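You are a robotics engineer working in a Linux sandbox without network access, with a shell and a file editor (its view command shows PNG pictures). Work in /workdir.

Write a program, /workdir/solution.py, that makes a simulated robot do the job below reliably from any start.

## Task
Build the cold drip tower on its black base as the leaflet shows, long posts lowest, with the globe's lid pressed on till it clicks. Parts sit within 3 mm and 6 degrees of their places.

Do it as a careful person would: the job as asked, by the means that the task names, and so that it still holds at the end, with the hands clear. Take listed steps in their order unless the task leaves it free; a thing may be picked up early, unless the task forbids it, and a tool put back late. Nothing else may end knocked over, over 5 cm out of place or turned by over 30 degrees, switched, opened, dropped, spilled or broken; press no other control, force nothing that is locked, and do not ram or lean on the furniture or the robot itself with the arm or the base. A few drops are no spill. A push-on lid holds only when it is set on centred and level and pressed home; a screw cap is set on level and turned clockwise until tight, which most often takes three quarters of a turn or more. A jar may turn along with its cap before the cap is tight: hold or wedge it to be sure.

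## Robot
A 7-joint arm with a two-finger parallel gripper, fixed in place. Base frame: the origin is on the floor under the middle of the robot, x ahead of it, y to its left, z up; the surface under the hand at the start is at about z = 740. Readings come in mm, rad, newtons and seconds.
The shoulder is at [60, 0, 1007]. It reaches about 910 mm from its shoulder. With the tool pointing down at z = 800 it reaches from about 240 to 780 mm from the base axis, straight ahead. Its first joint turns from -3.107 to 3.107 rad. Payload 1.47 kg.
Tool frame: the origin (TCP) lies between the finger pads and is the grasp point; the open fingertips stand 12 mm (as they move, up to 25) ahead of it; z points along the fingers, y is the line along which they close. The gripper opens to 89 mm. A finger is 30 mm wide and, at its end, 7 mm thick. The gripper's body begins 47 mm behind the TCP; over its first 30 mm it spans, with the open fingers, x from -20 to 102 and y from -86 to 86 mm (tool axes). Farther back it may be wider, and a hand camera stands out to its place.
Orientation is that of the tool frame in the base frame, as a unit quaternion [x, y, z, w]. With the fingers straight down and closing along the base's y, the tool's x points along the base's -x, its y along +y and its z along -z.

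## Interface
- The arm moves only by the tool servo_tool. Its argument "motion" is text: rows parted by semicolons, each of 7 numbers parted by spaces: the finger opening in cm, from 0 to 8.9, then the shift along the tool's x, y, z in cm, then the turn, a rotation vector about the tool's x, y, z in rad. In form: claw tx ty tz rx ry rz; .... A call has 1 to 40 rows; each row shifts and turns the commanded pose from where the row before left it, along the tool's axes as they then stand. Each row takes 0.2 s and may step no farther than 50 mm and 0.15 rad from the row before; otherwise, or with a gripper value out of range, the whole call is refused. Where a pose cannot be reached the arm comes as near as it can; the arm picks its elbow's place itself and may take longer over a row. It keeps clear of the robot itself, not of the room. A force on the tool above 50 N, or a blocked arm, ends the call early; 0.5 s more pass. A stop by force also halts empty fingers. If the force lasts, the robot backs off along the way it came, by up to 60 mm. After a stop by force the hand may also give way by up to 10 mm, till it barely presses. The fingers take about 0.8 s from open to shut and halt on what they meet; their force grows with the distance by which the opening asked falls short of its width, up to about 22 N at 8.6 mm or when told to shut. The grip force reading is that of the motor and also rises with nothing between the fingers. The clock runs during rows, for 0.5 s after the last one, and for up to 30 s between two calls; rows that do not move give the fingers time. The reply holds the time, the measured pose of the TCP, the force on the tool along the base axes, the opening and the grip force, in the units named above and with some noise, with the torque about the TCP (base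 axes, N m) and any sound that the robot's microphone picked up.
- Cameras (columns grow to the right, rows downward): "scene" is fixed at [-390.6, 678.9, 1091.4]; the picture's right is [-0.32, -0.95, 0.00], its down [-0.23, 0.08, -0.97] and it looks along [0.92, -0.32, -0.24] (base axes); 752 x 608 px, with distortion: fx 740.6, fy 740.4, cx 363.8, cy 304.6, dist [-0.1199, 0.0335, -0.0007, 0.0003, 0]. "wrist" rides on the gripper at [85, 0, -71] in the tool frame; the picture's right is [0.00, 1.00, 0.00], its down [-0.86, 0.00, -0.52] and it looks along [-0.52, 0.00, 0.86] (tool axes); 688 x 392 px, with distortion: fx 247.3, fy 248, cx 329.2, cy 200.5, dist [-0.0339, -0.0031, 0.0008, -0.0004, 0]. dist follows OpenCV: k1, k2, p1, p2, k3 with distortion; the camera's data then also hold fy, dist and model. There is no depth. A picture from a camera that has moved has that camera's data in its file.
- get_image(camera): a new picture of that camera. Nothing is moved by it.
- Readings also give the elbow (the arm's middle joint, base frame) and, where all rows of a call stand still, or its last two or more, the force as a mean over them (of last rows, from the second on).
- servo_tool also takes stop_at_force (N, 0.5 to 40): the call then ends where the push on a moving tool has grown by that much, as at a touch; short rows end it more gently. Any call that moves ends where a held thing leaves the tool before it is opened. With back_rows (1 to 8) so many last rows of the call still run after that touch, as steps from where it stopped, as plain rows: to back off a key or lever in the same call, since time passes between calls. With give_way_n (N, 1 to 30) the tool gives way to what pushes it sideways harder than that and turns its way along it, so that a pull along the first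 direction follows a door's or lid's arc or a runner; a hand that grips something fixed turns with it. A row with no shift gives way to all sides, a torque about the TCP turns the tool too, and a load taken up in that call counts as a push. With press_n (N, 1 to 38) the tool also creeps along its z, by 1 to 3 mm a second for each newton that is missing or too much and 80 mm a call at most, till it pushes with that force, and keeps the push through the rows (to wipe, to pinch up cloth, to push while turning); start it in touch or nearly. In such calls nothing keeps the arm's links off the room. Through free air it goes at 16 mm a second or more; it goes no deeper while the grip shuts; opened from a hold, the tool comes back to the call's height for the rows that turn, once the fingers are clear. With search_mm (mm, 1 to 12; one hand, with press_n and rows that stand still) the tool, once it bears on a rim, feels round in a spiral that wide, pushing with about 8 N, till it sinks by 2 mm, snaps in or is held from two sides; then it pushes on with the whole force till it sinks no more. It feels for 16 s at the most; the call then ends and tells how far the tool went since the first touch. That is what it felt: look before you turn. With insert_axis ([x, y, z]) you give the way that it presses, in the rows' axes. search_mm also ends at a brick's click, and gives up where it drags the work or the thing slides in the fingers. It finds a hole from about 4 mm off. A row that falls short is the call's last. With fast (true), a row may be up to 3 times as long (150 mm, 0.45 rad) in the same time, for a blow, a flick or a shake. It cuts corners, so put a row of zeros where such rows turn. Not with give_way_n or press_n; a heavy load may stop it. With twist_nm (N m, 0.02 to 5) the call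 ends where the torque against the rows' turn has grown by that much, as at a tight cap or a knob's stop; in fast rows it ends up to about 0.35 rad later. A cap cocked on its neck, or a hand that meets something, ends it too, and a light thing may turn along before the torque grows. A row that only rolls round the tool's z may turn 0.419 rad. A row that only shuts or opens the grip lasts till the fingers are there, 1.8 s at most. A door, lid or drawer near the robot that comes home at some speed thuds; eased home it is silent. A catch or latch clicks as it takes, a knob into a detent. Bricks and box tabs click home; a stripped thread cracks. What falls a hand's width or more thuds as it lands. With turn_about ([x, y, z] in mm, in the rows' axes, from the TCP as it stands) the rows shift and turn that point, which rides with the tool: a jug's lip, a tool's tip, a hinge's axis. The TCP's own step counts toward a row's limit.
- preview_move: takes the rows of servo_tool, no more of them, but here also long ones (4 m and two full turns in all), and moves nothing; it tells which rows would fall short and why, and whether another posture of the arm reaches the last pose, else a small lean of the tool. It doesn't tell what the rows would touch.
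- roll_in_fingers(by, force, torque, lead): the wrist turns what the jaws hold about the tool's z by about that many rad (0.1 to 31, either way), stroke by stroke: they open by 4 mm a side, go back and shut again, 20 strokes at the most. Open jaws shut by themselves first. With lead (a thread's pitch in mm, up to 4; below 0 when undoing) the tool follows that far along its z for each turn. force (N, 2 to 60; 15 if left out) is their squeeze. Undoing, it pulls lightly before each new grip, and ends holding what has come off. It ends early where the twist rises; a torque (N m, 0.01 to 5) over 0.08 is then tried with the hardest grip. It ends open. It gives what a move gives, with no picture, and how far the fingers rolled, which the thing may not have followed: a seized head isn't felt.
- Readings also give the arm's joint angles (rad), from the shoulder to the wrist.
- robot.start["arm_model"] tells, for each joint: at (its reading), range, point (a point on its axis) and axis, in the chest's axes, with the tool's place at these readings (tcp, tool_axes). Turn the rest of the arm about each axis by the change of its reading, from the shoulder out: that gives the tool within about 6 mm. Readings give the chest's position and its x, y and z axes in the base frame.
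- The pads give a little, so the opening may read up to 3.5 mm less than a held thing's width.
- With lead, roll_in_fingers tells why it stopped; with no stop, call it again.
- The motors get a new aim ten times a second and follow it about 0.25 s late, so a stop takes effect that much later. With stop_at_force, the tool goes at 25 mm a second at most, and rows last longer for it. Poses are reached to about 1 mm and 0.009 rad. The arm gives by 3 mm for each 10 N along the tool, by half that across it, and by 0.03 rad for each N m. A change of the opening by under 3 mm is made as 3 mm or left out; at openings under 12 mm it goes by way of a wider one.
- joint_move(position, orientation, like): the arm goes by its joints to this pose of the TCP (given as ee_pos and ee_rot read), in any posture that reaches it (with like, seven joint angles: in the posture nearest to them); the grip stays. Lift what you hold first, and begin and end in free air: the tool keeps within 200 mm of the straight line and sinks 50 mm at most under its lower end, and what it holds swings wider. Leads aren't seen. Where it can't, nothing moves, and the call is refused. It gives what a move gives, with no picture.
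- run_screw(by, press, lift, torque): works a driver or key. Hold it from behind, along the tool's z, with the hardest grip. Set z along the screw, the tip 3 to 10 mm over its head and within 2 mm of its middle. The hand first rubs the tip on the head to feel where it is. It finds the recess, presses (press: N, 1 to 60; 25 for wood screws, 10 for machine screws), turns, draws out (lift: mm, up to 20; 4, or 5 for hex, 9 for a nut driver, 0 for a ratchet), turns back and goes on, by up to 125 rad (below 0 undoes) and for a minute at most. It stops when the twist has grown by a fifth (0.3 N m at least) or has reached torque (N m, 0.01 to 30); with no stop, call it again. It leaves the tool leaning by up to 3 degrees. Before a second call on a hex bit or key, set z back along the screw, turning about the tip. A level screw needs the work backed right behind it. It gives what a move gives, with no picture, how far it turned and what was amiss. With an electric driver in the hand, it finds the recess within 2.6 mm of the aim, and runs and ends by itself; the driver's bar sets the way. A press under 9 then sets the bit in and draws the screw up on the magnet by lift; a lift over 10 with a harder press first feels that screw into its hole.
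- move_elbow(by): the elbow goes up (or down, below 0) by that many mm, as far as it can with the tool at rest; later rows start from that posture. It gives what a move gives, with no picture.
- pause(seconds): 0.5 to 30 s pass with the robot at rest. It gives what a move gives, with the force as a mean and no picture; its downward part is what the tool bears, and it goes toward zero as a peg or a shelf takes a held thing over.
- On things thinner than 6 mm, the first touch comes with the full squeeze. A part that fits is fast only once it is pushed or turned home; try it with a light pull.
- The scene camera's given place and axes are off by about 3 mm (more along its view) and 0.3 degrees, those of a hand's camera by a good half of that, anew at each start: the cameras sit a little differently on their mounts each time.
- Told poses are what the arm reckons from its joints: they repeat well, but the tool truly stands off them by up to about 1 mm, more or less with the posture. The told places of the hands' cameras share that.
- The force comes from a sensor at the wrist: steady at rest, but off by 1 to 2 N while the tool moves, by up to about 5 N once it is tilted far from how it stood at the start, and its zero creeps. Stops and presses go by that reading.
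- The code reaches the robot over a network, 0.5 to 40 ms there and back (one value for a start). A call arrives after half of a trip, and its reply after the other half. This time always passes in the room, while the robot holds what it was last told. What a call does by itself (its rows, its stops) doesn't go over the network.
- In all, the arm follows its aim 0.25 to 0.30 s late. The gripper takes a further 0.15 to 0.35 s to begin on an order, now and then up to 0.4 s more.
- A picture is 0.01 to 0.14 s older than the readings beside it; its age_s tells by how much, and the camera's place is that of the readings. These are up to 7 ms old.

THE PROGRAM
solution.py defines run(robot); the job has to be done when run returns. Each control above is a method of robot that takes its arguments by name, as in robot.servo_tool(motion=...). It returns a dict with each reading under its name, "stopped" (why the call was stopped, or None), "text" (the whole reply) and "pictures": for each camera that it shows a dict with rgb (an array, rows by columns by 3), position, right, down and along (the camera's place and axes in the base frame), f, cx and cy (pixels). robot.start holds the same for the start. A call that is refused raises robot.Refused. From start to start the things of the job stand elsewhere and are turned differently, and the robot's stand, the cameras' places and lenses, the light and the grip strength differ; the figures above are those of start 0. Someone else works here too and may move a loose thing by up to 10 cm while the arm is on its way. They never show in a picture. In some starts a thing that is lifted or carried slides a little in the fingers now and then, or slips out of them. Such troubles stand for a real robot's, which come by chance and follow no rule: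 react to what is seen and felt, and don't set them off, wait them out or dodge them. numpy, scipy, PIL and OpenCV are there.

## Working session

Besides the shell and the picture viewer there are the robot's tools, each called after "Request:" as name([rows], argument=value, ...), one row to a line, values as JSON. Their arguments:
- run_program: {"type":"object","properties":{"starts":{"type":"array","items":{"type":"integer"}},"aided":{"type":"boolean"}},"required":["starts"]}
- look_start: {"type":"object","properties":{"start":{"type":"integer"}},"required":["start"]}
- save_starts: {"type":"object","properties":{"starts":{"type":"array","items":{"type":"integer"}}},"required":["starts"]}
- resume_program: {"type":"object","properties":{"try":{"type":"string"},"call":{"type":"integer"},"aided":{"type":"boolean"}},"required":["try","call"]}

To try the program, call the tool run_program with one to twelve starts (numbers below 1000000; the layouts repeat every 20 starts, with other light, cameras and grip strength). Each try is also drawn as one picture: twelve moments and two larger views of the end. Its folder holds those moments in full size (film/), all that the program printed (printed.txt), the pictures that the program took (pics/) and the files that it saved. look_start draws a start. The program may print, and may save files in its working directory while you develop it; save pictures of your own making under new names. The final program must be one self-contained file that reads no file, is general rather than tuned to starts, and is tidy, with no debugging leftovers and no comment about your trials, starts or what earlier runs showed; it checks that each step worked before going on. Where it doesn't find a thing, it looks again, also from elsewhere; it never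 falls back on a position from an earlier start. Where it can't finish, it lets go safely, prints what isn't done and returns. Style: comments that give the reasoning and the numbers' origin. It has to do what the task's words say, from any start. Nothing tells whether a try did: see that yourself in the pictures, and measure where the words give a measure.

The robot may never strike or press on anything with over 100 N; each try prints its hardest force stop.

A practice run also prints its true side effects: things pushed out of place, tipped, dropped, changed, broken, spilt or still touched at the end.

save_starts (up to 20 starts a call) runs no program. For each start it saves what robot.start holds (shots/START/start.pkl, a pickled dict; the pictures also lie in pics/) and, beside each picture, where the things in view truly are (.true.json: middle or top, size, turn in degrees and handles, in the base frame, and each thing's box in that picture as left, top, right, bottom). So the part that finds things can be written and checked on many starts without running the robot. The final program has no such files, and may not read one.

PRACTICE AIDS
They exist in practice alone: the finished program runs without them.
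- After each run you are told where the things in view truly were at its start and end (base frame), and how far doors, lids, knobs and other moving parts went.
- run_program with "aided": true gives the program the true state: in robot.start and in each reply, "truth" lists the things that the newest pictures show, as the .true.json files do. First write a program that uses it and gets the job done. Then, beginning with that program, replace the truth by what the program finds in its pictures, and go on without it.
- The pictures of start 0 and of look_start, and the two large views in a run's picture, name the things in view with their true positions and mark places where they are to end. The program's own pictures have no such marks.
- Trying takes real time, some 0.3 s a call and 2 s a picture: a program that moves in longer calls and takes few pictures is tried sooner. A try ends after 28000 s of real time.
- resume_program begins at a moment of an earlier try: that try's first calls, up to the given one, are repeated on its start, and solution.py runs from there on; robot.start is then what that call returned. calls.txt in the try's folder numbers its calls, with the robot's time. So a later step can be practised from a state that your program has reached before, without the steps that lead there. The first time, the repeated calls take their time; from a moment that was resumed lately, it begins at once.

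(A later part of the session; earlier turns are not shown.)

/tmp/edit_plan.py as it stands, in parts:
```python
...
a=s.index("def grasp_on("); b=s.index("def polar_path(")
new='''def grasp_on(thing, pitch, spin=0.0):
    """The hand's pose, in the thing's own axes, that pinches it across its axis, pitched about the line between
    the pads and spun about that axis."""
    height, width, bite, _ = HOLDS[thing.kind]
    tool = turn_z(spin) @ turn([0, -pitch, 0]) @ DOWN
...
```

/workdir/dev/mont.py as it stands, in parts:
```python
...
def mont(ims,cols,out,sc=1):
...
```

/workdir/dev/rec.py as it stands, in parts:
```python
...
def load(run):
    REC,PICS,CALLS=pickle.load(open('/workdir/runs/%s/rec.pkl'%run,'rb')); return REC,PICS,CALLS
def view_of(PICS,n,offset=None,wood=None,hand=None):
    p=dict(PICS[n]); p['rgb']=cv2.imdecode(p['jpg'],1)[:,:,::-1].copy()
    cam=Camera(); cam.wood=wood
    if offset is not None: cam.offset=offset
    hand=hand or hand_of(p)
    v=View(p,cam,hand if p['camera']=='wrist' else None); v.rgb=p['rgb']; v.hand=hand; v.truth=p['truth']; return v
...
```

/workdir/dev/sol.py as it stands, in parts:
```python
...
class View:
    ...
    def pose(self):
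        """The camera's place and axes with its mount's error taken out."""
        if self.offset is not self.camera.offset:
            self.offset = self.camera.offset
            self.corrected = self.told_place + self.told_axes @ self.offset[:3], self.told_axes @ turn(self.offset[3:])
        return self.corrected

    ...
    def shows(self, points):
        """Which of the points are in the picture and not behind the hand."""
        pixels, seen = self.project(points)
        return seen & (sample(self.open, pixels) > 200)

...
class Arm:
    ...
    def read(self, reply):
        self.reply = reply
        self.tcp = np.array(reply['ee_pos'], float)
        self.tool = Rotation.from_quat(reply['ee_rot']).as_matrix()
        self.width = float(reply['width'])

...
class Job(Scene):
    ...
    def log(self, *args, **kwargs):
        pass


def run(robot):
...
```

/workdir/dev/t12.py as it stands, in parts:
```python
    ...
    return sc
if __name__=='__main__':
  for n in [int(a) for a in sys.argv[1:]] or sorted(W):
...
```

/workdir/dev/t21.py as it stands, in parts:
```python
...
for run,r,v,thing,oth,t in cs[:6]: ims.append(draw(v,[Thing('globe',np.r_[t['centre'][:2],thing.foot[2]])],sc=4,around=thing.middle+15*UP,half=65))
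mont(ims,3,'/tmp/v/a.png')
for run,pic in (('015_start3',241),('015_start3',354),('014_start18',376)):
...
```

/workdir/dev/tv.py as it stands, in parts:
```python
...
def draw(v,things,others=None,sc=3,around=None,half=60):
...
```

Request:
run_program(starts=[220,221,222,223,224,225,226,231,232,233,234,235], aided=true)

```text
start 220: the program ran to its end; ended at 609 s after 270 calls; force stops 0; side effects: none; picture: runs/020_start220/film.png
truly, at the start (base frame, mm): tower base middle [493.0, 339.0, 754.0], turned 66.0 degrees; small carafe middle [784.0, 105.0, 777.0], turned -47.0 degrees; long post middle [114.0, 545.0, 809.0], turned -45.0 degrees; long post middle [156.0, 588.0, 809.0], turned -45.0 degrees; long post middle [199.0, 630.0, 809.0], turned -45.0 degrees; tower plate middle [223.0, 389.0, 746.0], turned 11.0 degrees; short post middle [156.0, 503.0, 791.0], turned -45.0 degrees; short post middle [199.0, 545.0, 791.0], turned -45.0 degrees; short post middle [241.0, 588.0, 791.0], turned -45.0 degrees; tower plate middle [381.0, 544.0, 746.0], turned -108.0 degrees; grounds cylinder middle [314.0, 227.0, 777.0], turned -146.0 degrees; filter disc middle [678.0, 7.0, 757.0], turned 58.0 degrees; drip spreader middle [716.0, 277.0, 748.0], turned -22.0 degrees; water globe middle [672.0, 167.0, 788.0], turned -107.0 degrees; drip valve rod middle [711.0, 67.0, 794.0], turned -45.0 degrees; globe lid middle [572.0, 18.0, 749.0], turned 157.0 degrees
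truly, at the end (base frame, mm): tower base middle [493.0, 339.0, 754.0], turned 66.0 degrees; small carafe middle [492.0, 338.0, 793.0], turned -136.0 degrees; long post middle [538.0, 370.0, 815.0], turned -89.0 degrees; long post middle [443.0, 362.0, 815.0], turned -80.0 degrees; long post middle [180.0, 537.0, 759.0], turned -5.0 degrees; tower plate middle [223.0, 389.0, 746.0], turned 11.0 degrees; short post middle [156.0, 503.0, 791.0], turned -46.0 degrees; short post middle [199.0, 545.0, 791.0], turned -45.0 degrees; short post middle [478.0, 40.0, 781.0], turned 106.0 degrees; tower plate middle [381.0, 544.0, 746.0], turned -108.0 degrees; grounds cylinder middle [314.0, 227.0, 777.0], turned -146.0 degrees; filter disc middle [678.0, 7.0, 757.0], turned 58.0 degrees; drip spreader middle [716.0, 277.0, 748.0], turned -22.0 degrees; water globe middle [672.0, 167.0, 788.0], turned -107.0 degrees; drip valve rod middle [711.0, 67.0, 794.0], turned -45.0 degrees; globe lid middle [572.0, 18.0, 749.0], turned 157.0 degrees
Setback: the carafe slipped out of the fingers while on the way
Setback: the long post slipped out of the fingers while on the way
Setback: the fingers shut to 8 mm at the long post
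Setback: the fingers shut to 8 mm at the long post
Setback: the fingers shut to 8 mm at the long post
Setback: the fingers shut to 8 mm at the long post
Setback: the fingers shut to 8 mm at the long post
Setback: the fingers shut to 8 mm at the long post
Setback: the fingers shut to 8 mm at the long post
Setback: the fingers shut to 8 mm at the long post
Not done. Not on the tower: long post, plate, cylinder, disc, spreader, short post, short post, short post, plate, globe, lid, rod. The lid has not clicked.

start 221: the program ran to its end; ended at 1158 s after 874 calls; force stops 0; side effects: none; picture: runs/020_start221/film.png
truly, at the start (base frame, mm): tower base middle [381.0, 323.0, 754.0], turned -21.0 degrees; small carafe middle [645.0, 200.0, 777.0], turned 82.0 degrees; long post middle [78.0, 581.0, 809.0], turned -45.0 degrees; long post middle [121.0, 623.0, 809.0], turned -45.0 degrees; long post middle [163.0, 665.0, 809.0], turned -45.0 degrees; tower plate middle [168.0, 421.0, 746.0], turned 44.0 degrees; short post middle [121.0, 538.0, 791.0], turned -45.0 degrees; short post middle [163.0, 581.0, 791.0], turned -45.0 degrees; short post middle [206.0, 623.0, 791.0], turned -45.0 degrees; tower plate middle [383.0, 657.0, 746.0], turned -25.0 degrees; grounds cylinder middle [555.0, 411.0, 777.0], turned 48.0 degrees; filter disc middle [539.0, 55.0, 757.0], turned 60.0 degrees; drip spreader middle [732.0, 128.0, 748.0], turned -49.0 degrees; water globe middle [580.0, 291.0, 801.0], turned -45.0 degrees; drip valve rod middle [675.0, 103.0, 794.0], turned -45.0 degrees; globe lid middle [478.0, 116.0, 749.0], turned 21.0 degrees
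truly, at the end (base frame, mm): tower base middle [381.0, 323.0, 754.0], turned -21.0 degrees; small carafe middle [382.0, 323.0, 793.0], turned 111.0 degrees; long post middle [403.0, 380.0, 816.0], turned -85.0 degrees; long post middle [327.0, 315.0, 815.0], turned -76.0 degrees; long post middle [416.0, 281.0, 815.0], turned -86.0 degrees; tower plate middle [663.0, -37.0, 746.0], turned -60.0 degrees; short post middle [121.0, 538.0, 791.0], turned -45.0 degrees; short post middle [163.0, 581.0, 791.0], turned -45.0 degrees; short post middle [206.0, 623.0, 791.0], turned -45.0 degrees; tower plate middle [402.0, 383.0, 795.0], turned -123.0 degrees; grounds cylinder middle [555.0, 411.0, 777.0], turned 48.0 degrees; filter disc middle [539.0, 55.0, 757.0], turned 60.0 degrees; drip spreader middle [732.0, 128.0, 748.0], turned -49.0 degrees; water globe middle [580.0, 291.0, 801.0], turned -45.0 degrees; drip valve rod middle [675.0, 103.0, 794.0], turned -45.0 degrees; globe lid middle [478.0, 116.0, 749.0], turned 21.0 degrees
Setback: the long post slipped out of the fingers while on the way
Setback: the plate slipped out of the fingers while on the way
Setback: the plate did not go into its place
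Setback: the plate did not go into its place
Setback: the plate did not go into its place
Setback: the plate did not go into its place
Setback: the plate did not go into its place
Setback: the plate did not go into its place
Setback: the plate did not go into its place
Setback: the plate did not go into its place
Not done. Not on the tower: plate, cylinder, disc, spreader, short post, short post, short post, plate, globe, lid, rod. The lid has not clicked.

start 222: the program ran to its end; ended at 288 s after 122 calls; force stops 0; side effects: none; picture: runs/020_start222/film.png
truly, at the start (base frame, mm): tower base middle [492.0, 409.0, 754.0], turned -57.0 degrees; small carafe middle [805.0, 229.0, 777.0], turned -110.0 degrees; long post middle [149.0, 581.0, 809.0], turned -45.0 degrees; long post middle [192.0, 623.0, 809.0], turned -45.0 degrees; long post middle [234.0, 665.0, 809.0], turned -45.0 degrees; tower plate middle [268.0, 332.0, 746.0], turned 150.0 degrees; short post middle [192.0, 538.0, 791.0], turned -45.0 degrees; short post middle [234.0, 581.0, 791.0], turned -45.0 degrees; short post middle [276.0, 623.0, 791.0], turned -45.0 degrees; tower plate middle [420.0, 625.0, 746.0], turned -39.0 degrees; grounds cylinder middle [572.0, 23.0, 777.0], turned 97.0 degrees; filter disc middle [395.0, 234.0, 757.0], turned -120.0 degrees; drip spreader middle [710.0, 37.0, 748.0], turned 88.0 degrees; water globe middle [658.0, 160.0, 788.0], turned 97.0 degrees; drip valve rod middle [746.0, 103.0, 794.0], turned -45.0 degrees; globe lid middle [496.0, 110.0, 749.0], turned -124.0 degrees
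truly, at the end (base frame, mm): tower base middle [492.0, 409.0, 754.0], turned -57.0 degrees; small carafe middle [723.0, 394.0, 771.0], turned 112.0 degrees; long post middle [149.0, 581.0, 809.0], turned -45.0 degrees; long post middle [192.0, 623.0, 809.0], turned -45.0 degrees; long post middle [234.0, 665.0, 809.0], turned -45.0 degrees; tower plate middle [268.0, 332.0, 746.0], turned 150.0 degrees; short post middle [192.0, 538.0, 791.0], turned -45.0 degrees; short post middle [234.0, 581.0, 791.0], turned -45.0 degrees; short post middle [276.0, 623.0, 791.0], turned -45.0 degrees; tower plate middle [420.0, 625.0, 746.0], turned -39.0 degrees; grounds cylinder middle [572.0, 23.0, 777.0], turned 97.0 degrees; filter disc middle [395.0, 234.0, 757.0], turned -120.0 degrees; drip spreader middle [710.0, 37.0, 748.0], turned 88.0 degrees; water globe middle [658.0, 160.0, 788.0], turned 97.0 degrees; drip valve rod middle [746.0, 103.0, 794.0], turned -45.0 degrees; globe lid middle [496.0, 110.0, 749.0], turned -124.0 degrees
Setback: the carafe slipped out of the fingers while on the way
Setback: there is no way to take the carafe
Setback: there is no way to take the carafe
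Setback: there is no way to take the carafe
Setback: there is no way to take the carafe
Setback: there is no way to take the carafe
Setback: there is no way to take the carafe
Setback: there is no way to take the carafe
Setback: there is no way to take the carafe
Not done. Not on the tower: carafe, long post, long post, long post, plate, cylinder, disc, spreader, short post, short post, short post, plate, globe, lid, rod. The lid has not clicked.

start 223: the program ran to its end; ended at 214 s after 93 calls; force stops 0; side effects: none; picture: runs/020_start223/film.png
truly, at the start (base frame, mm): tower base middle [408.0, 207.0, 754.0], turned -170.0 degrees; small carafe middle [792.0, 85.0, 777.0], turned 23.0 degrees; long post middle [149.0, 510.0, 809.0], turned -45.0 degrees; long post middle [192.0, 552.0, 809.0], turned -45.0 degrees; long post middle [234.0, 595.0, 809.0], turned -45.0 degrees; tower plate middle [291.0, 398.0, 746.0], turned 32.0 degrees; short post middle [192.0, 467.0, 791.0], turned -45.0 degrees; short post middle [234.0, 510.0, 791.0], turned -45.0 degrees; short post middle [276.0, 552.0, 791.0], turned -45.0 degrees; tower plate middle [482.0, 471.0, 746.0], turned 54.0 degrees; grounds cylinder middle [557.0, 295.0, 777.0], turned -103.0 degrees; filter disc middle [500.0, 74.0, 757.0], turned -117.0 degrees; drip spreader middle [588.0, -53.0, 748.0], turned 85.0 degrees; water globe middle [655.0, 54.0, 778.0], turned -31.0 degrees; drip valve rod middle [746.0, 32.0, 794.0], turned -45.0 degrees; globe lid middle [768.0, -24.0, 749.0], turned -120.0 degrees
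truly, at the end (base frame, mm): tower base middle [408.0, 207.0, 754.0], turned -170.0 degrees; small carafe middle [409.0, 207.0, 793.0], turned 1.0 degrees; long post middle [517.0, 182.0, 749.0], turned 4.0 degrees; long post middle [192.0, 552.0, 809.0], turned -45.0 degrees; long post middle [234.0, 595.0, 809.0], turned -45.0 degrees; tower plate middle [291.0, 398.0, 746.0], turned 32.0 degrees; short post middle [192.0, 467.0, 791.0], turned -45.0 degrees; short post middle [234.0, 510.0, 791.0], turned -45.0 degrees; short post middle [276.0, 552.0, 791.0], turned -45.0 degrees; tower plate middle [482.0, 471.0, 746.0], turned 54.0 degrees; grounds cylinder middle [557.0, 295.0, 777.0], turned -103.0 degrees; filter disc middle [500.0, 74.0, 757.0], turned -117.0 degrees; drip spreader middle [588.0, -53.0, 748.0], turned 85.0 degrees; water globe middle [655.0, 54.0, 778.0], turned -31.0 degrees; drip valve rod middle [746.0, 32.0, 794.0], turned -45.0 degrees; globe lid middle [768.0, -24.0, 749.0], turned -120.0 degrees
Setback: the long post slipped out of the fingers while on the way
Setback: while on the way: the arm fell short
Setback: while on the way: the arm fell short
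Setback: while on the way: the arm fell short
Setback: while on the way: the arm fell short
Setback: while on the way: the arm fell short
Setback: while on the way: the arm fell short
Setback: while on the way: the arm fell short
Setback: while on the way: the arm fell short
Not done. Not on the tower: long post, long post, long post, plate, cylinder, disc, spreader, short post, short post, short post, plate, globe, lid, rod. The lid has not clicked.

start 224: the program ran to its end; ended at 816 s after 387 calls; force stops 0; side effects: none; picture: runs/020_start224/film.png
truly, at the start (base frame, mm): tower base middle [534.0, 232.0, 754.0], turned -60.0 degrees; small carafe middle [823.0, -110.0, 777.0], turned 65.0 degrees; long post middle [184.0, 475.0, 809.0], turned -45.0 degrees; long post middle [227.0, 517.0, 809.0], turned -45.0 degrees; long post middle [269.0, 559.0, 809.0], turned -45.0 degrees; tower plate middle [362.0, 338.0, 746.0], turned -47.0 degrees; short post middle [227.0, 432.0, 791.0], turned -45.0 degrees; short post middle [269.0, 475.0, 791.0], turned -45.0 degrees; short post middle [312.0, 517.0, 791.0], turned -45.0 degrees; tower plate middle [511.0, 553.0, 746.0], turned 7.0 degrees; grounds cylinder middle [623.0, 121.0, 783.0], turned -45.0 degrees; filter disc middle [864.0, 5.0, 757.0], turned 174.0 degrees; drip spreader middle [457.0, 107.0, 748.0], turned -138.0 degrees; water globe middle [607.0, 405.0, 788.0], turned -76.0 degrees; drip valve rod middle [782.0, -3.0, 794.0], turned -45.0 degrees; globe lid middle [530.0, 19.0, 749.0], turned 156.0 degrees
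truly, at the end (base frame, mm): tower base middle [534.0, 232.0, 754.0], turned -60.0 degrees; small carafe middle [536.0, 232.0, 793.0], turned 55.0 degrees; long post middle [582.0, 259.0, 816.0], turned -95.0 degrees; long post middle [487.0, 260.0, 815.0], turned -95.0 degrees; long post middle [534.0, 177.0, 816.0], turned -115.0 degrees; tower plate middle [362.0, 338.0, 746.0], turned -47.0 degrees; short post middle [583.0, 259.0, 905.0], turned -90.0 degrees; short post middle [264.0, 519.0, 759.0], turned 6.0 degrees; short post middle [487.0, 260.0, 905.0], turned -114.0 degrees; tower plate middle [535.0, 232.0, 858.0], turned -60.0 degrees; grounds cylinder middle [534.0, 232.0, 873.0], turned -5.0 degrees; filter disc middle [535.0, 232.0, 885.0], turned 157.0 degrees; drip spreader middle [535.0, 232.0, 912.0], turned -119.0 degrees; water globe middle [600.0, 415.0, 783.0], turned -75.0 degrees; drip valve rod middle [782.0, -3.0, 794.0], turned -45.0 degrees; globe lid middle [530.0, 19.0, 749.0], turned 156.0 degrees
Setback: the plate slipped out of the fingers while on the way
Setback: the disc slipped out of the fingers while on the way
Setback: the short post slipped out of the fingers while on the way
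Setback: there is no way to take the short post
Setback: there is no way to take the short post
Setback: there is no way to take the short post
Setback: there is no way to take the short post
Setback: there is no way to take the short post
Setback: there is no way to take the short post
Setback: there is no way to take the short post
Setback: there is no way to take the short post
Setback: there is no way to take the short post
Not done. Not on the tower: short post, plate, globe, lid, rod. The lid has not clicked.

start 225: the program ran to its end; ended at 566 s after 298 calls; force stops 0; side effects: none; picture: runs/020_start225/film.png
truly, at the start (base frame, mm): tower base middle [565.0, 12.0, 754.0], turned 18.0 degrees; small carafe middle [425.0, -195.0, 777.0], turned -15.0 degrees; long post middle [416.0, 455.0, 809.0], turned -90.0 degrees; long post middle [476.0, 455.0, 809.0], turned -90.0 degrees; long post middle [536.0, 455.0, 809.0], turned -90.0 degrees; tower plate middle [433.0, 224.0, 746.0], turned -75.0 degrees; short post middle [416.0, 395.0, 791.0], turned -90.0 degrees; short post middle [476.0, 395.0, 791.0], turned -90.0 degrees; short post middle [536.0, 395.0, 791.0], turned -90.0 degrees; tower plate middle [667.0, 252.0, 746.0], turned -39.0 degrees; grounds cylinder middle [387.0, -297.0, 777.0], turned 42.0 degrees; filter disc middle [415.0, -44.0, 757.0], turned 44.0 degrees; drip spreader middle [605.0, -395.0, 748.0], turned -35.0 degrees; water globe middle [550.0, 209.0, 788.0], turned -119.0 degrees; drip valve rod middle [500.0, -305.0, 794.0], turned -90.0 degrees; globe lid middle [367.0, 40.0, 749.0], turned 174.0 degrees
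truly, at the end (base frame, mm): tower base middle [565.0, 12.0, 754.0], turned 18.0 degrees; small carafe middle [567.0, 13.0, 793.0], turned 13.0 degrees; long post middle [548.0, 65.0, 815.0], turned -122.0 degrees; long post middle [529.0, -29.0, 816.0], turned -161.0 degrees; long post middle [620.0, 1.0, 815.0], turned -132.0 degrees; tower plate middle [566.0, 12.0, 940.0], turned -102.0 degrees; short post middle [620.0, 1.0, 905.0], turned -142.0 degrees; short post middle [549.0, 65.0, 905.0], turned 179.0 degrees; short post middle [529.0, -28.0, 905.0], turned -102.0 degrees; tower plate middle [566.0, 12.0, 858.0], turned -101.0 degrees; grounds cylinder middle [566.0, 12.0, 873.0], turned 80.0 degrees; filter disc middle [567.0, 13.0, 884.0], turned 102.0 degrees; drip spreader middle [567.0, 13.0, 912.0], turned 22.0 degrees; water globe middle [566.0, 12.0, 973.0], turned -141.0 degrees; drip valve rod middle [566.0, 12.0, 1000.0], turned -62.0 degrees; globe lid middle [566.0, 12.0, 1023.0], turned 153.0 degrees
Setback: the spreader slipped out of the fingers while on the way
The tower is built.

start 226: the program ran to its end; ended at 1738 s after 1017 calls; force stops 0; side effects: none; picture: runs/020_start226/film.png
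truly, at the start (base frame, mm): tower base middle [526.0, -2.0, 754.0], turned -94.0 degrees; small carafe middle [589.0, -257.0, 777.0], turned 106.0 degrees; long post middle [466.0, 405.0, 809.0], turned -90.0 degrees; long post middle [526.0, 405.0, 809.0], turned -90.0 degrees; long post middle [586.0, 405.0, 809.0], turned -90.0 degrees; tower plate middle [456.0, 218.0, 746.0], turned -72.0 degrees; short post middle [466.0, 345.0, 791.0], turned -90.0 degrees; short post middle [526.0, 345.0, 791.0], turned -90.0 degrees; short post middle [586.0, 345.0, 791.0], turned -90.0 degrees; tower plate middle [725.0, 179.0, 746.0], turned -17.0 degrees; grounds cylinder middle [665.0, -49.0, 777.0], turned -94.0 degrees; filter disc middle [481.0, -336.0, 757.0], turned -127.0 degrees; drip spreader middle [650.0, -434.0, 748.0], turned 100.0 degrees; water globe middle [349.0, -165.0, 788.0], turned -37.0 degrees; drip valve rod middle [550.0, -355.0, 794.0], turned -90.0 degrees; globe lid middle [376.0, -16.0, 749.0], turned 27.0 degrees
truly, at the end (base frame, mm): tower base middle [526.0, -2.0, 754.0], turned -94.0 degrees; small carafe middle [527.0, -2.0, 793.0], turned 132.0 degrees; long post middle [503.0, 48.0, 815.0], turned -116.0 degrees; long post middle [495.0, -47.0, 815.0], turned -144.0 degrees; long post middle [581.0, -6.0, 815.0], turned -134.0 degrees; tower plate middle [527.0, -2.0, 940.0], turned 145.0 degrees; short post middle [582.0, -6.0, 905.0], turned -135.0 degrees; short post middle [503.0, 48.0, 905.0], turned -174.0 degrees; short post middle [495.0, -48.0, 905.0], turned -84.0 degrees; tower plate middle [526.0, -2.0, 858.0], turned -94.0 degrees; grounds cylinder middle [526.0, -2.0, 873.0], turned -134.0 degrees; filter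 disc middle [526.0, -2.0, 884.0], turned -91.0 degrees; drip spreader middle [526.0, -2.0, 912.0], turned 126.0 degrees; water globe middle [527.0, -2.0, 973.0], turned -14.0 degrees; drip valve rod middle [526.0, -2.0, 1000.0], turned -55.0 degrees; globe lid middle [527.0, -2.0, 1023.0], turned 67.0 degrees
Setback: the carafe slipped out of the fingers while on the way
Setback: the cylinder slipped out of the fingers while on the way
Setback: the cylinder did not go into its place
Setback: the cylinder did not go into its place
Setback: the cylinder did not go into its place
Setback: the cylinder did not go into its place
Setback: the cylinder did not go into its place
Setback: the cylinder did not go into its place
Setback: the plate slipped out of the fingers while on the way
Setback: the globe slipped out of the fingers while on the way
Setback: the lid slipped out of the fingers while on the way
The tower is built.

start 231: the program ran to its end; ended at 913 s after 472 calls; force stops 0; side effects: none; picture: runs/020_start231/film.png
truly, at the start (base frame, mm): tower base middle [376.0, 337.0, 754.0], turned 9.0 degrees; small carafe middle [585.0, 159.0, 777.0], turned 145.0 degrees; long post middle [114.0, 616.0, 809.0], turned -45.0 degrees; long post middle [156.0, 658.0, 809.0], turned -45.0 degrees; long post middle [199.0, 701.0, 809.0], turned -45.0 degrees; tower plate middle [215.0, 475.0, 746.0], turned -37.0 degrees; short post middle [156.0, 573.0, 791.0], turned -45.0 degrees; short post middle [199.0, 616.0, 791.0], turned -45.0 degrees; short post middle [241.0, 658.0, 791.0], turned -45.0 degrees; tower plate middle [494.0, 570.0, 746.0], turned 133.0 degrees; grounds cylinder middle [715.0, 261.0, 777.0], turned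 -17.0 degrees; filter disc middle [590.0, 388.0, 757.0], turned 5.0 degrees; drip spreader middle [715.0, 14.0, 748.0], turned -168.0 degrees; water globe middle [484.0, 505.0, 800.0], turned 86.0 degrees; drip valve rod middle [711.0, 138.0, 794.0], turned -45.0 degrees; globe lid middle [413.0, 150.0, 749.0], turned 145.0 degrees
truly, at the end (base frame, mm): tower base middle [376.0, 337.0, 754.0], turned 9.0 degrees; small carafe middle [375.0, 338.0, 793.0], turned 164.0 degrees; long post middle [368.0, 391.0, 815.0], turned -66.0 degrees; long post middle [333.0, 302.0, 815.0], turned -56.0 degrees; long post middle [427.0, 316.0, 816.0], turned -57.0 degrees; tower plate middle [215.0, 475.0, 746.0], turned -37.0 degrees; short post middle [156.0, 573.0, 791.0], turned -45.0 degrees; short post middle [199.0, 616.0, 791.0], turned -45.0 degrees; short post middle [241.0, 658.0, 791.0], turned -45.0 degrees; tower plate middle [376.0, 337.0, 858.0], turned 129.0 degrees; grounds cylinder middle [373.0, 339.0, 884.0], turned -145.0 degrees; filter disc middle [490.0, 357.0, 754.0], turned -15.0 degrees; drip spreader middle [715.0, 14.0, 748.0], turned -168.0 degrees; water globe middle [616.0, 327.0, 801.0], turned 60.0 degrees; drip valve rod middle [711.0, 138.0, 794.0], turned -45.0 degrees; globe lid middle [413.0, 150.0, 749.0], turned 145.0 degrees
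Setback: the globe slipped out of the fingers while on the way
Setback: the long post was not where it had been seen
Setback: the plate slipped out of the fingers while on the way
Setback: the cylinder slipped out of the fingers while on the way
Setback: the cylinder slipped out of the fingers while lifting it
Setback: the cylinder slipped out of the fingers while lifting it
Setback: the cylinder did not go into its place
Setback: the disc slipped out of the fingers while on the way
Setback: no disc is to be seen
Setback: no disc is to be seen
Setback: no disc is to be seen
Setback: no disc is to be seen
Setback: no disc is to be seen
Setback: no disc is to be seen
Setback: no disc is to be seen
Setback: no disc is to be seen
Not done. Not on the tower: disc, spreader, short post, short post, short post, plate, globe, lid, rod. The lid has not clicked.

start 232: the program ran to its end; ended at 883 s after 476 calls; force stops 0; side effects: none; picture: runs/020_start232/film.png
truly, at the start (base frame, mm): tower base middle [420.0, 305.0, 754.0], turned 158.0 degrees; small carafe middle [535.0, 162.0, 777.0], turned -55.0 degrees; long post middle [149.0, 581.0, 809.0], turned -45.0 degrees; long post middle [192.0, 623.0, 809.0], turned -45.0 degrees; long post middle [234.0, 665.0, 809.0], turned -45.0 degrees; tower plate middle [300.0, 479.0, 746.0], turned 142.0 degrees; short post middle [192.0, 538.0, 791.0], turned -45.0 degrees; short post middle [234.0, 581.0, 791.0], turned -45.0 degrees; short post middle [276.0, 623.0, 791.0], turned -45.0 degrees; tower plate middle [511.0, 580.0, 746.0], turned -64.0 degrees; grounds cylinder middle [806.0, 20.0, 777.0], turned -77.0 degrees; filter disc middle [652.0, -10.0, 757.0], turned -146.0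 degrees; drip spreader middle [625.0, 87.0, 748.0], turned -37.0 degrees; water globe middle [629.0, 82.0, 790.0], turned -141.0 degrees; drip valve rod middle [746.0, 103.0, 794.0], turned -45.0 degrees; globe lid middle [562.0, 19.0, 749.0], turned 138.0 degrees
truly, at the end (base frame, mm): tower base middle [420.0, 305.0, 754.0], turned 158.0 degrees; small carafe middle [419.0, 305.0, 793.0], turned -38.0 degrees; long post middle [475.0, 313.0, 815.0], turned -86.0 degrees; long post middle [386.0, 348.0, 815.0], turned -87.0 degrees; long post middle [400.0, 253.0, 816.0], turned -106.0 degrees; tower plate middle [421.0, 305.0, 940.0], turned 159.0 degrees; short post middle [476.0, 313.0, 905.0], turned -97.0 degrees; short post middle [386.0, 349.0, 905.0], turned -17.0 degrees; short post middle [401.0, 253.0, 905.0], turned -67.0 degrees; tower plate middle [421.0, 305.0, 858.0], turned -81.0 degrees; grounds cylinder middle [420.0, 305.0, 873.0], turned -39.0 degrees; filter disc middle [421.0, 305.0, 884.0], turned -118.0 degrees; drip spreader middle [421.0, 305.0, 912.0], turned -38.0 degrees; water globe middle [420.0, 305.0, 973.0], turned 36.0 degrees; drip valve rod middle [457.0, 303.0, 764.0], turned 154.0 degrees; globe lid middle [420.0, 305.0, 1023.0], turned 165.0 degrees
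Setback: the globe slipped out of the fingers while on the way
Setback: the plate was not where it had been seen
Setback: the globe slipped out of the fingers while on the way
Setback: the lid slipped out of the fingers while on the way
Setback: the rod slipped out of the fingers while on the way
Setback: no rod is to be seen
Setback: no rod is to be seen
Setback: no rod is to be seen
Setback: no rod is to be seen
Setback: no rod is to be seen
Setback: no rod is to be seen
Setback: no rod is to be seen
Setback: no rod is to be seen
Not done. Not on the tower: rod.

start 233: the program ran to its end; ended at 619 s after 289 calls; force stops 0; side effects: none; picture: runs/020_start233/film.png
truly, at the start (base frame, mm): tower base middle [490.0, 271.0, 754.0], turned -45.0 degrees; small carafe middle [569.0, 51.0, 777.0], turned 15.0 degrees; long post middle [184.0, 475.0, 809.0], turned -45.0 degrees; long post middle [227.0, 517.0, 809.0], turned -45.0 degrees; long post middle [269.0, 559.0, 809.0], turned -45.0 degrees; tower plate middle [279.0, 209.0, 746.0], turned 49.0 degrees; short post middle [227.0, 432.0, 791.0], turned -45.0 degrees; short post middle [269.0, 475.0, 791.0], turned -45.0 degrees; short post middle [312.0, 517.0, 791.0], turned -45.0 degrees; tower plate middle [511.0, 605.0, 746.0], turned 20.0 degrees; grounds cylinder middle [796.0, 144.0, 768.0], turned 49.0 degrees; filter disc middle [612.0, -40.0, 757.0], turned 14.0 degrees; drip spreader middle [700.0, 16.0, 748.0], turned 174.0 degrees; water globe middle [353.0, 119.0, 788.0], turned -75.0 degrees; drip valve rod middle [782.0, -3.0, 794.0], turned -45.0 degrees; globe lid middle [655.0, 255.0, 749.0], turned -24.0 degrees
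truly, at the end (base frame, mm): tower base middle [490.0, 271.0, 754.0], turned -45.0 degrees; small carafe middle [490.0, 272.0, 793.0], turned 40.0 degrees; long post middle [529.0, 310.0, 815.0], turned -91.0 degrees; long post middle [436.0, 286.0, 815.0], turned -91.0 degrees; long post middle [504.0, 218.0, 816.0], turned -91.0 degrees; tower plate middle [279.0, 209.0, 746.0], turned 49.0 degrees; short post middle [227.0, 432.0, 791.0], turned -45.0 degrees; short post middle [269.0, 475.0, 791.0], turned -45.0 degrees; short post middle [312.0, 517.0, 791.0], turned -45.0 degrees; tower plate middle [489.0, 272.0, 858.0], turned -45.0 degrees; grounds cylinder middle [575.0, 198.0, 768.0], turned -78.0 degrees; filter disc middle [612.0, -40.0, 757.0], turned 14.0 degrees; drip spreader middle [700.0, 16.0, 748.0], turned 174.0 degrees; water globe middle [353.0, 119.0, 788.0], turned -75.0 degrees; drip valve rod middle [782.0, -3.0, 794.0], turned -45.0 degrees; globe lid middle [657.0, 257.0, 749.0], turned -23.0 degrees
Setback: the plate slipped out of the fingers while on the way
Setback: the cylinder slipped out of the fingers while on the way
Setback: the hand met something at the cylinder
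Setback: the hand met something at the cylinder
Setback: the hand met something at the cylinder
Setback: the hand met something at the cylinder
Setback: the hand met something at the cylinder
Setback: the hand met something at the cylinder
Setback: the hand met something at the cylinder
Setback: the hand met something at the cylinder
Not done. Not on the tower: cylinder, disc, spreader, short post, short post, short post, plate, globe, lid, rod. The lid has not clicked.

start 234: the program ran to its end; ended at 686 s after 360 calls; force stops 0; side effects: none; picture: runs/020_start234/film.png
truly, at the start (base frame, mm): tower base middle [433.0, 285.0, 754.0], turned -40.0 degrees; small carafe middle [668.0, 174.0, 777.0], turned 52.0 degrees; long post middle [114.0, 545.0, 809.0], turned -45.0 degrees; long post middle [156.0, 588.0, 809.0], turned -45.0 degrees; long post middle [199.0, 630.0, 809.0], turned -45.0 degrees; tower plate middle [221.0, 389.0, 746.0], turned 34.0 degrees; short post middle [156.0, 503.0, 791.0], turned -45.0 degrees; short post middle [199.0, 545.0, 791.0], turned -45.0 degrees; short post middle [241.0, 588.0, 791.0], turned -45.0 degrees; tower plate middle [460.0, 514.0, 746.0], turned -46.0 degrees; grounds cylinder middle [812.0, 182.0, 777.0], turned 152.0 degrees; filter disc middle [393.0, 72.0, 757.0], turned -45.0 degrees; drip spreader middle [593.0, -8.0, 748.0], turned -162.0 degrees; water globe middle [616.0, 255.0, 801.0], turned -45.0 degrees; drip valve rod middle [711.0, 67.0, 794.0], turned -45.0 degrees; globe lid middle [510.0, 96.0, 749.0], turned -154.0 degrees
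truly, at the end (base frame, mm): tower base middle [433.0, 285.0, 754.0], turned -40.0 degrees; small carafe middle [433.0, 286.0, 793.0], turned 92.0 degrees; long post middle [468.0, 327.0, 815.0], turned -85.0 degrees; long post middle [378.0, 294.0, 815.0], turned -55.0 degrees; long post middle [452.0, 233.0, 815.0], turned -95.0 degrees; tower plate middle [432.0, 285.0, 940.0], turned -40.0 degrees; short post middle [468.0, 327.0, 905.0], turned -85.0 degrees; short post middle [378.0, 295.0, 905.0], turned -115.0 degrees; short post middle [452.0, 232.0, 905.0], turned -25.0 degrees; tower plate middle [433.0, 285.0, 858.0], turned -40.0 degrees; grounds cylinder middle [433.0, 285.0, 873.0], turned 151.0 degrees; filter disc middle [433.0, 286.0, 884.0], turned -7.0 degrees; drip spreader middle [433.0, 285.0, 912.0], turned -143.0 degrees; water globe middle [433.0, 285.0, 973.0], turned -35.0 degrees; drip valve rod middle [432.0, 285.0, 1000.0], turned -15.0 degrees; globe lid middle [433.0, 285.0, 1023.0], turned -130.0 degrees
Setback: the plate slipped out of the fingers while on the way
Setback: the disc slipped out of the fingers while on the way
Setback: the lid slipped out of the fingers while on the way
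The tower is built.

start 235: the program ran to its end; ended at 484 s after 248 calls; force stops 0; side effects: none; picture: runs/020_start235/film.png
truly, at the start (base frame, mm): tower base middle [469.0, 47.0, 754.0], turned -5.0 degrees; small carafe middle [511.0, -223.0, 777.0], turned -35.0 degrees; long post middle [416.0, 455.0, 809.0], turned -90.0 degrees; long post middle [476.0, 455.0, 809.0], turned -90.0 degrees; long post middle [536.0, 455.0, 809.0], turned -90.0 degrees; tower plate middle [435.0, 265.0, 746.0], turned 98.0 degrees; short post middle [416.0, 395.0, 791.0], turned -90.0 degrees; short post middle [476.0, 395.0, 791.0], turned -90.0 degrees; short post middle [536.0, 395.0, 791.0], turned -90.0 degrees; tower plate middle [641.0, 254.0, 746.0], turned 98.0 degrees; grounds cylinder middle [311.0, 51.0, 777.0], turned -79.0 degrees; filter disc middle [352.0, -101.0, 757.0], turned 143.0 degrees; drip spreader middle [624.0, -319.0, 748.0], turned 85.0 degrees; water globe middle [633.0, -19.0, 788.0], turned -29.0 degrees; drip valve rod middle [500.0, -305.0, 794.0], turned -90.0 degrees; globe lid middle [659.0, -188.0, 749.0], turned -170.0 degrees
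truly, at the end (base frame, mm): tower base middle [469.0, 47.0, 754.0], turned -5.0 degrees; small carafe middle [471.0, 48.0, 793.0], turned 0.0 degrees; long post middle [474.0, 103.0, 815.0], turned -135.0 degrees; long post middle [419.0, 25.0, 815.0], turned -116.0 degrees; long post middle [514.0, 16.0, 815.0], turned -126.0 degrees; tower plate middle [435.0, 265.0, 746.0], turned 98.0 degrees; short post middle [416.0, 395.0, 791.0], turned -90.0 degrees; short post middle [476.0, 395.0, 791.0], turned -90.0 degrees; short post middle [536.0, 395.0, 791.0], turned -90.0 degrees; tower plate middle [469.0, 48.0, 858.0], turned 115.0 degrees; filter disc middle [350.0, -103.0, 757.0], turned 143.0 degrees; drip spreader middle [624.0, -319.0, 748.0], turned 85.0 degrees; water globe middle [633.0, -19.0, 788.0], turned -29.0 degrees; drip valve rod middle [500.0, -305.0, 794.0], turned -90.0 degrees; globe lid middle [659.0, -188.0, 749.0], turned -170.0 degrees
Setback: the plate slipped out of the fingers while on the way
Setback: the cylinder slipped out of the fingers while on the way
Setback: no cylinder is to be seen
Setback: no cylinder is to be seen
Setback: no cylinder is to be seen
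Setback: no cylinder is to be seen
Setback: no cylinder is to be seen
Setback: no cylinder is to be seen
Setback: no cylinder is to be seen
Setback: no cylinder is to be seen
Not done. Not on the tower: cylinder, disc, spreader, short post, short post, short post, plate, globe, lid, rod. The lid has not clicked.
```

```bash
cd /workdir; cp dev/final_018.py solution.py; for s in 220 222 223 224 233; do echo "=== $s"; awk '/DROP/{n=NR} {a[NR]=$0} END{for(i=n;i<=NR&&i<n+14;i++) print substr(a[i],1,170)}' runs/020_start$s/log.txt; done
```

```text
=== 220
DROP long post at row 2 tcp [226.8, 604.7, 1022.2]
!! Setback: the long post slipped out of the fingers while on the way
  120 found long post score 0.49 at [241.4 587.9 809.5] ERR[61.4 50.9 50.5] tilt 0/90
  127 tower base support 0.70 moved [-0.  -0.1  0. ] ERR[0.6 0.1 0. ] tilt 0/0 yaw -0.4 TRIAL ERR[0.6 0.  0. ] tilt 0/0 yaw -0.4
  127 checked long post seated 0.72 astray 0.73 ERR[-0.3 -0.2  0.5] tilt 0/0 TRIAL ERR[-0.1 -0.1  0.8] tilt 0/0
127 plan long post cost 6.31 polar [614.4   1.3 842.9  -1.   -0.1   1.7] opening 38.00 aside [477.6  32.3 740. ] cam [0.3 0.3 2.1] t 274.60 cpu 53.19
  129 seen long post there 0.57 ERR[62.8 50.6 50.5] tilt 0/90
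  133 gripped long post  F[0.5 0.4 0.5] w17.6
  135 hold long post slide 0.00 swing 0.00 there 0.68 ERR[63.1 50.3 75.4] tilt 0/90 TRIAL ERR[63.1 50.3 75.4] tilt 0/90
  138 hold long post slide -2.00 swing 0.00 there 0.60 ERR[  32.1 -330.4   17.3] tilt 0/0 TRIAL ERR[  32.1 -330.4   17.3] tilt 0/0
  141 touch long post left [ 0.1 -0.2  0.4] F[0.1 0.2 0.7] w17.6
143 plan long post cost 0.29 polar [418.9   0.1 833.3   0.    0.   -0.1] opening 38.00 aside None cam [0.5 0.3 2.1] t 318.20 cpu 59.89
  145 seen long post there 0.47 ERR[  33.8 -328.2  -15.5] tilt 0/0
  158 found long post score 0.49 at [477.2  34.2 799.5] ERR[  34.2 -327.8  -15.5] tilt 0/0
=== 222
DROP carafe at row 5 tcp [624.2, 359.6, 903.8]
!! Setback: the carafe slipped out of the fingers while on the way
  50 found carafe score 0.57 at [724.2 397.4 772.3] ERR[1.2 3.4 1.3] tilt 105/106
  64 found carafe score 0.51 at [723.9 395.9 773.2] ERR[0.9 1.9 2.2] tilt 95/106
!! Setback: there is no way to take the carafe
  72 found carafe score 0.52 at [724.  395.5 772.7] ERR[1.  1.5 1.7] tilt 95/106
!! Setback: there is no way to take the carafe
  80 found carafe score 0.50 at [724.  395.8 772.9] ERR[1.  1.8 1.9] tilt 95/106
!! Setback: there is no way to take the carafe
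  88 found carafe score 0.51 at [723.7 395.8 773.5] ERR[0.7 1.8 2.5] tilt 95/106
!! Setback: there is no way to take the carafe
  96 found carafe score 0.51 at [723.9 395.6 773.1] ERR[0.9 1.6 2.1] tilt 95/106
!! Setback: there is no way to take the carafe
  105 found carafe score 0.51 at [724.2 395.7 772.5] ERR[1.2 1.7 1.5] tilt 95/106
=== 223
DROP long post at row 16 tcp [450.3, 243.1, 882.9]
!! Setback: the long post slipped out of the fingers while on the way
  70 found long post score 0.77 at [516.  183.2 748.7] ERR[-1.   1.2 -0.3] tilt 90/90
  76 tower base support 0.71 moved [-0.5  0.5  0. ] ERR[-0.3  0.9  0. ] tilt 0/0 yaw 0.2 TRIAL ERR[-0.8  1.4  0. ] tilt 0/0 yaw 0.3
  76 checked carafe seated 0.55 astray 0.60 ERR[-2.   1.2  0. ] tilt 0/0 TRIAL ERR[-0.4  0.   0.6] tilt 2/0
76 plan long post cost 0.53 polar [568.3   1.3 843.3   0.    0.    0.1] opening 38.00 aside None cam [ 0.2  0.1 -4.2] t 171.70 cpu 45.96
!! Setback: while on the way: the arm fell short
77 plan long post cost 0.53 polar [568.3   1.3 843.3   0.    0.    0.1] opening 38.00 aside None cam [ 0.2  0.1 -4.2] t 189.20 cpu 46.95
!! Setback: while on the way: the arm fell short
79 plan long post cost 0.53 polar [568.3   1.3 843.3   0.    0.    0.1] opening 38.00 aside None cam [ 0.2  0.1 -4.2] t 192.10 cpu 47.83
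!! Setback: while on the way: the arm fell short
81 plan long post cost 0.53 polar [568.3   1.3 843.3   0.    0.    0.1] opening 38.00 aside None cam [ 0.2  0.1 -4.2] t 195.00 cpu 48.65
!! Setback: while on the way: the arm fell short
83 plan long post cost 0.53 polar [568.3   1.3 843.3   0.    0.    0.1] opening 38.00 aside None cam [ 0.2  0.1 -4.2] t 197.80 cpu 49.47
=== 224
DROP short post at row 0 tcp [267.5, 474.1, 967.4]
!! Setback: the short post slipped out of the fingers while on the way
  289 found short post score 0.44 at [271.4 502.6 748.7] ERR[  7.4 -16.4 -10.3] tilt 91/90
  295 tower plate support 0.55 moved [-0.1  0.3  0. ] ERR[-1.  -0.2  0. ] tilt 0/0 yaw 0.5 TRIAL ERR[-1.1  0.1  0. ] tilt 0/0 yaw 0.5
  295 checked short post seated 0.70 astray 0.71 ERR[-1.2  0.3  0. ] tilt 0/0 TRIAL ERR[-1.1  0.5  0.2] tilt 1/0
295 plan short post cost 0.40 polar [574.7   1.1 819.3   0.    0.   -0.1] opening 38.00 aside None cam [ 0.5  0.3 -5.1] t 593.10 cpu 72.97
  297 seen short post there 0.69 ERR[-1.3 -0.2  0. ] tilt 0/0
  300 gripped short post  F[ 1.2 -0.9  0.3] w17.5
  302 hold short post slide 0.00 swing 0.00 there 0.76 ERR[-0.7 -0.8  0.5] tilt 0/0 TRIAL ERR[-0.7 -0.8  0.5] tilt 0/0
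  304 hold short post slide 0.00 swing 0.00 there 0.71 ERR[-1.   0.1  0.9] tilt 0/0 TRIAL ERR[-1.   0.1  0.9] tilt 0/0
  304 tower plate support 0.78 moved [ 0.3 -0.3  0. ] ERR[-1.1  0.1  0. ] tilt 0/0 yaw 0.5 TRIAL ERR[-0.8 -0.1  0. ] tilt 0/0 yaw 0.5
  309 touch short post left [0.  0.5 0.8] F[ 0.4 -0.4  0.6] w17.5
  312 checked short post seated 0.52 astray 0.57 ERR[-1.2  0.6  0. ] tilt 0/0 TRIAL ERR[-2.9  0.9 -1. ] tilt 2/0
  320 found short post score 0.37 at [264.  517.9 748.6] ERR[ -0.   -1.1 -10.4] tilt 89/90
=== 233
DROP cylinder at row 8 tcp [490.0, 271.3, 993.0]
!! Setback: the cylinder slipped out of the fingers while on the way
  167 found cylinder score 0.53 at [575.3 197.8 769.1] ERR[ 0.3 -0.2  1.1] tilt 70/70
  175 tower base support 0.60 moved [0.  0.5 0. ] ERR[ 0.8  0.3 -0. ] tilt 0/0 yaw -0.5 TRIAL ERR[ 0.8  0.8 -0. ] tilt 0/0 yaw -0.5
  175 checked plate seated 0.68 astray 0.73 ERR[ 2.2  0.1 -0. ] tilt 0/0 yaw -0.4 TRIAL ERR[ 1.5 -0.2  0.7] tilt 0/0 yaw 0.0
175 plan cylinder cost 4.55 polar [517.5   0.4 784.5   0.8  -0.6  -0.6] opening 73.70 aside None cam [ 0.7 -1.3  3.1] t 365.80 cpu 55.57
  177 seen cylinder there 0.58 ERR[ 0.5 -0.2  1.4] tilt 70/70
  189 found cylinder score 0.55 at [575.5 198.2 769. ] ERR[0.5 0.2 1. ] tilt 70/70
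!! Setback: the hand met something at the cylinder
189 plan cylinder cost 4.52 polar [517.7   0.4 784.3   0.8  -0.6  -0.6] opening 73.70 aside None cam [ 0.7 -1.3  3.1] t 396.80 cpu 62.47
  191 seen cylinder there 0.57 ERR[ 0.7 -0.   1.1] tilt 70/70
  203 found cylinder score 0.55 at [575.2 198.6 768.4] ERR[0.2 0.6 0.4] tilt 71/70
!! Setback: the hand met something at the cylinder
203 plan cylinder cost 4.82 polar [517.5   0.4 783.5   0.8  -0.6  -0.6] opening 73.70 aside None cam [ 0.7 -1.3  3.1] t 427.30 cpu 68.74
```

```bash
cd /workdir; cat > dev/ends.py <<'EOF'
# crops round a point from the wrist pictures after a call number
import sys; from rec import *
def crops(run,point,after,n=4,half=70,sc=2,things=()):
    REC,PICS,CALLS=load(run); ims=[]
    off,wood=REC[-1]['offset'],REC[-1]['wood']
    for k in sorted(PICS):
        if k<=after: continue
        v=view_of(PICS,k,off,wood)
        if v.shows(np.array(point,float)[None])[0] and np.linalg.norm(v.pose()[0]-point)<420:
            im=draw(v,list(things),sc=sc,around=np.array(point,float),half=half); cv2.putText(im,'%s %d'%(run[-3:],k),(3,14),0,.5,(255,0,0),1); ims.append(im)
            if len(ims)==n: break
    while len(ims)<n: ims.append(np.zeros((2*half*sc,2*half*sc,3),np.uint8))
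    return ims
def lastdrop(run):
    L=open('/workdir/runs/%s/log.txt'%run).read().splitlines(); i=max(i for i,l in enumerate(L) if l.startswith('DROP'))
    for l in L[i::-1]:
        t=l.split()
        if t and t[0].isdigit(): return int(t[0])+1
if __name__=='__main__':
    ims=[]
    for s,p in [(220,[180,537,759]),(222,[723,394,771]),(224,[264,519,759]),(233,[575,198,768])]:
        r='020_start%d'%s; ims+=crops(r,p,lastdrop(r))
    mont(ims,4,'/tmp/v/a.png'); ims=[]
    for s,p in [(221,[402,383,795]),(231,[490,357,754]),(232,[457,303,764]),(223,[517,182,749])]:
        r='020_start%d'%s; ims+=crops(r,p,lastdrop(r))
    mont(ims,4,'/tmp/v/b.png')
EOF
mkdir -p /tmp/v; cd dev; python3 ends.py
```

```text
(no output)
```

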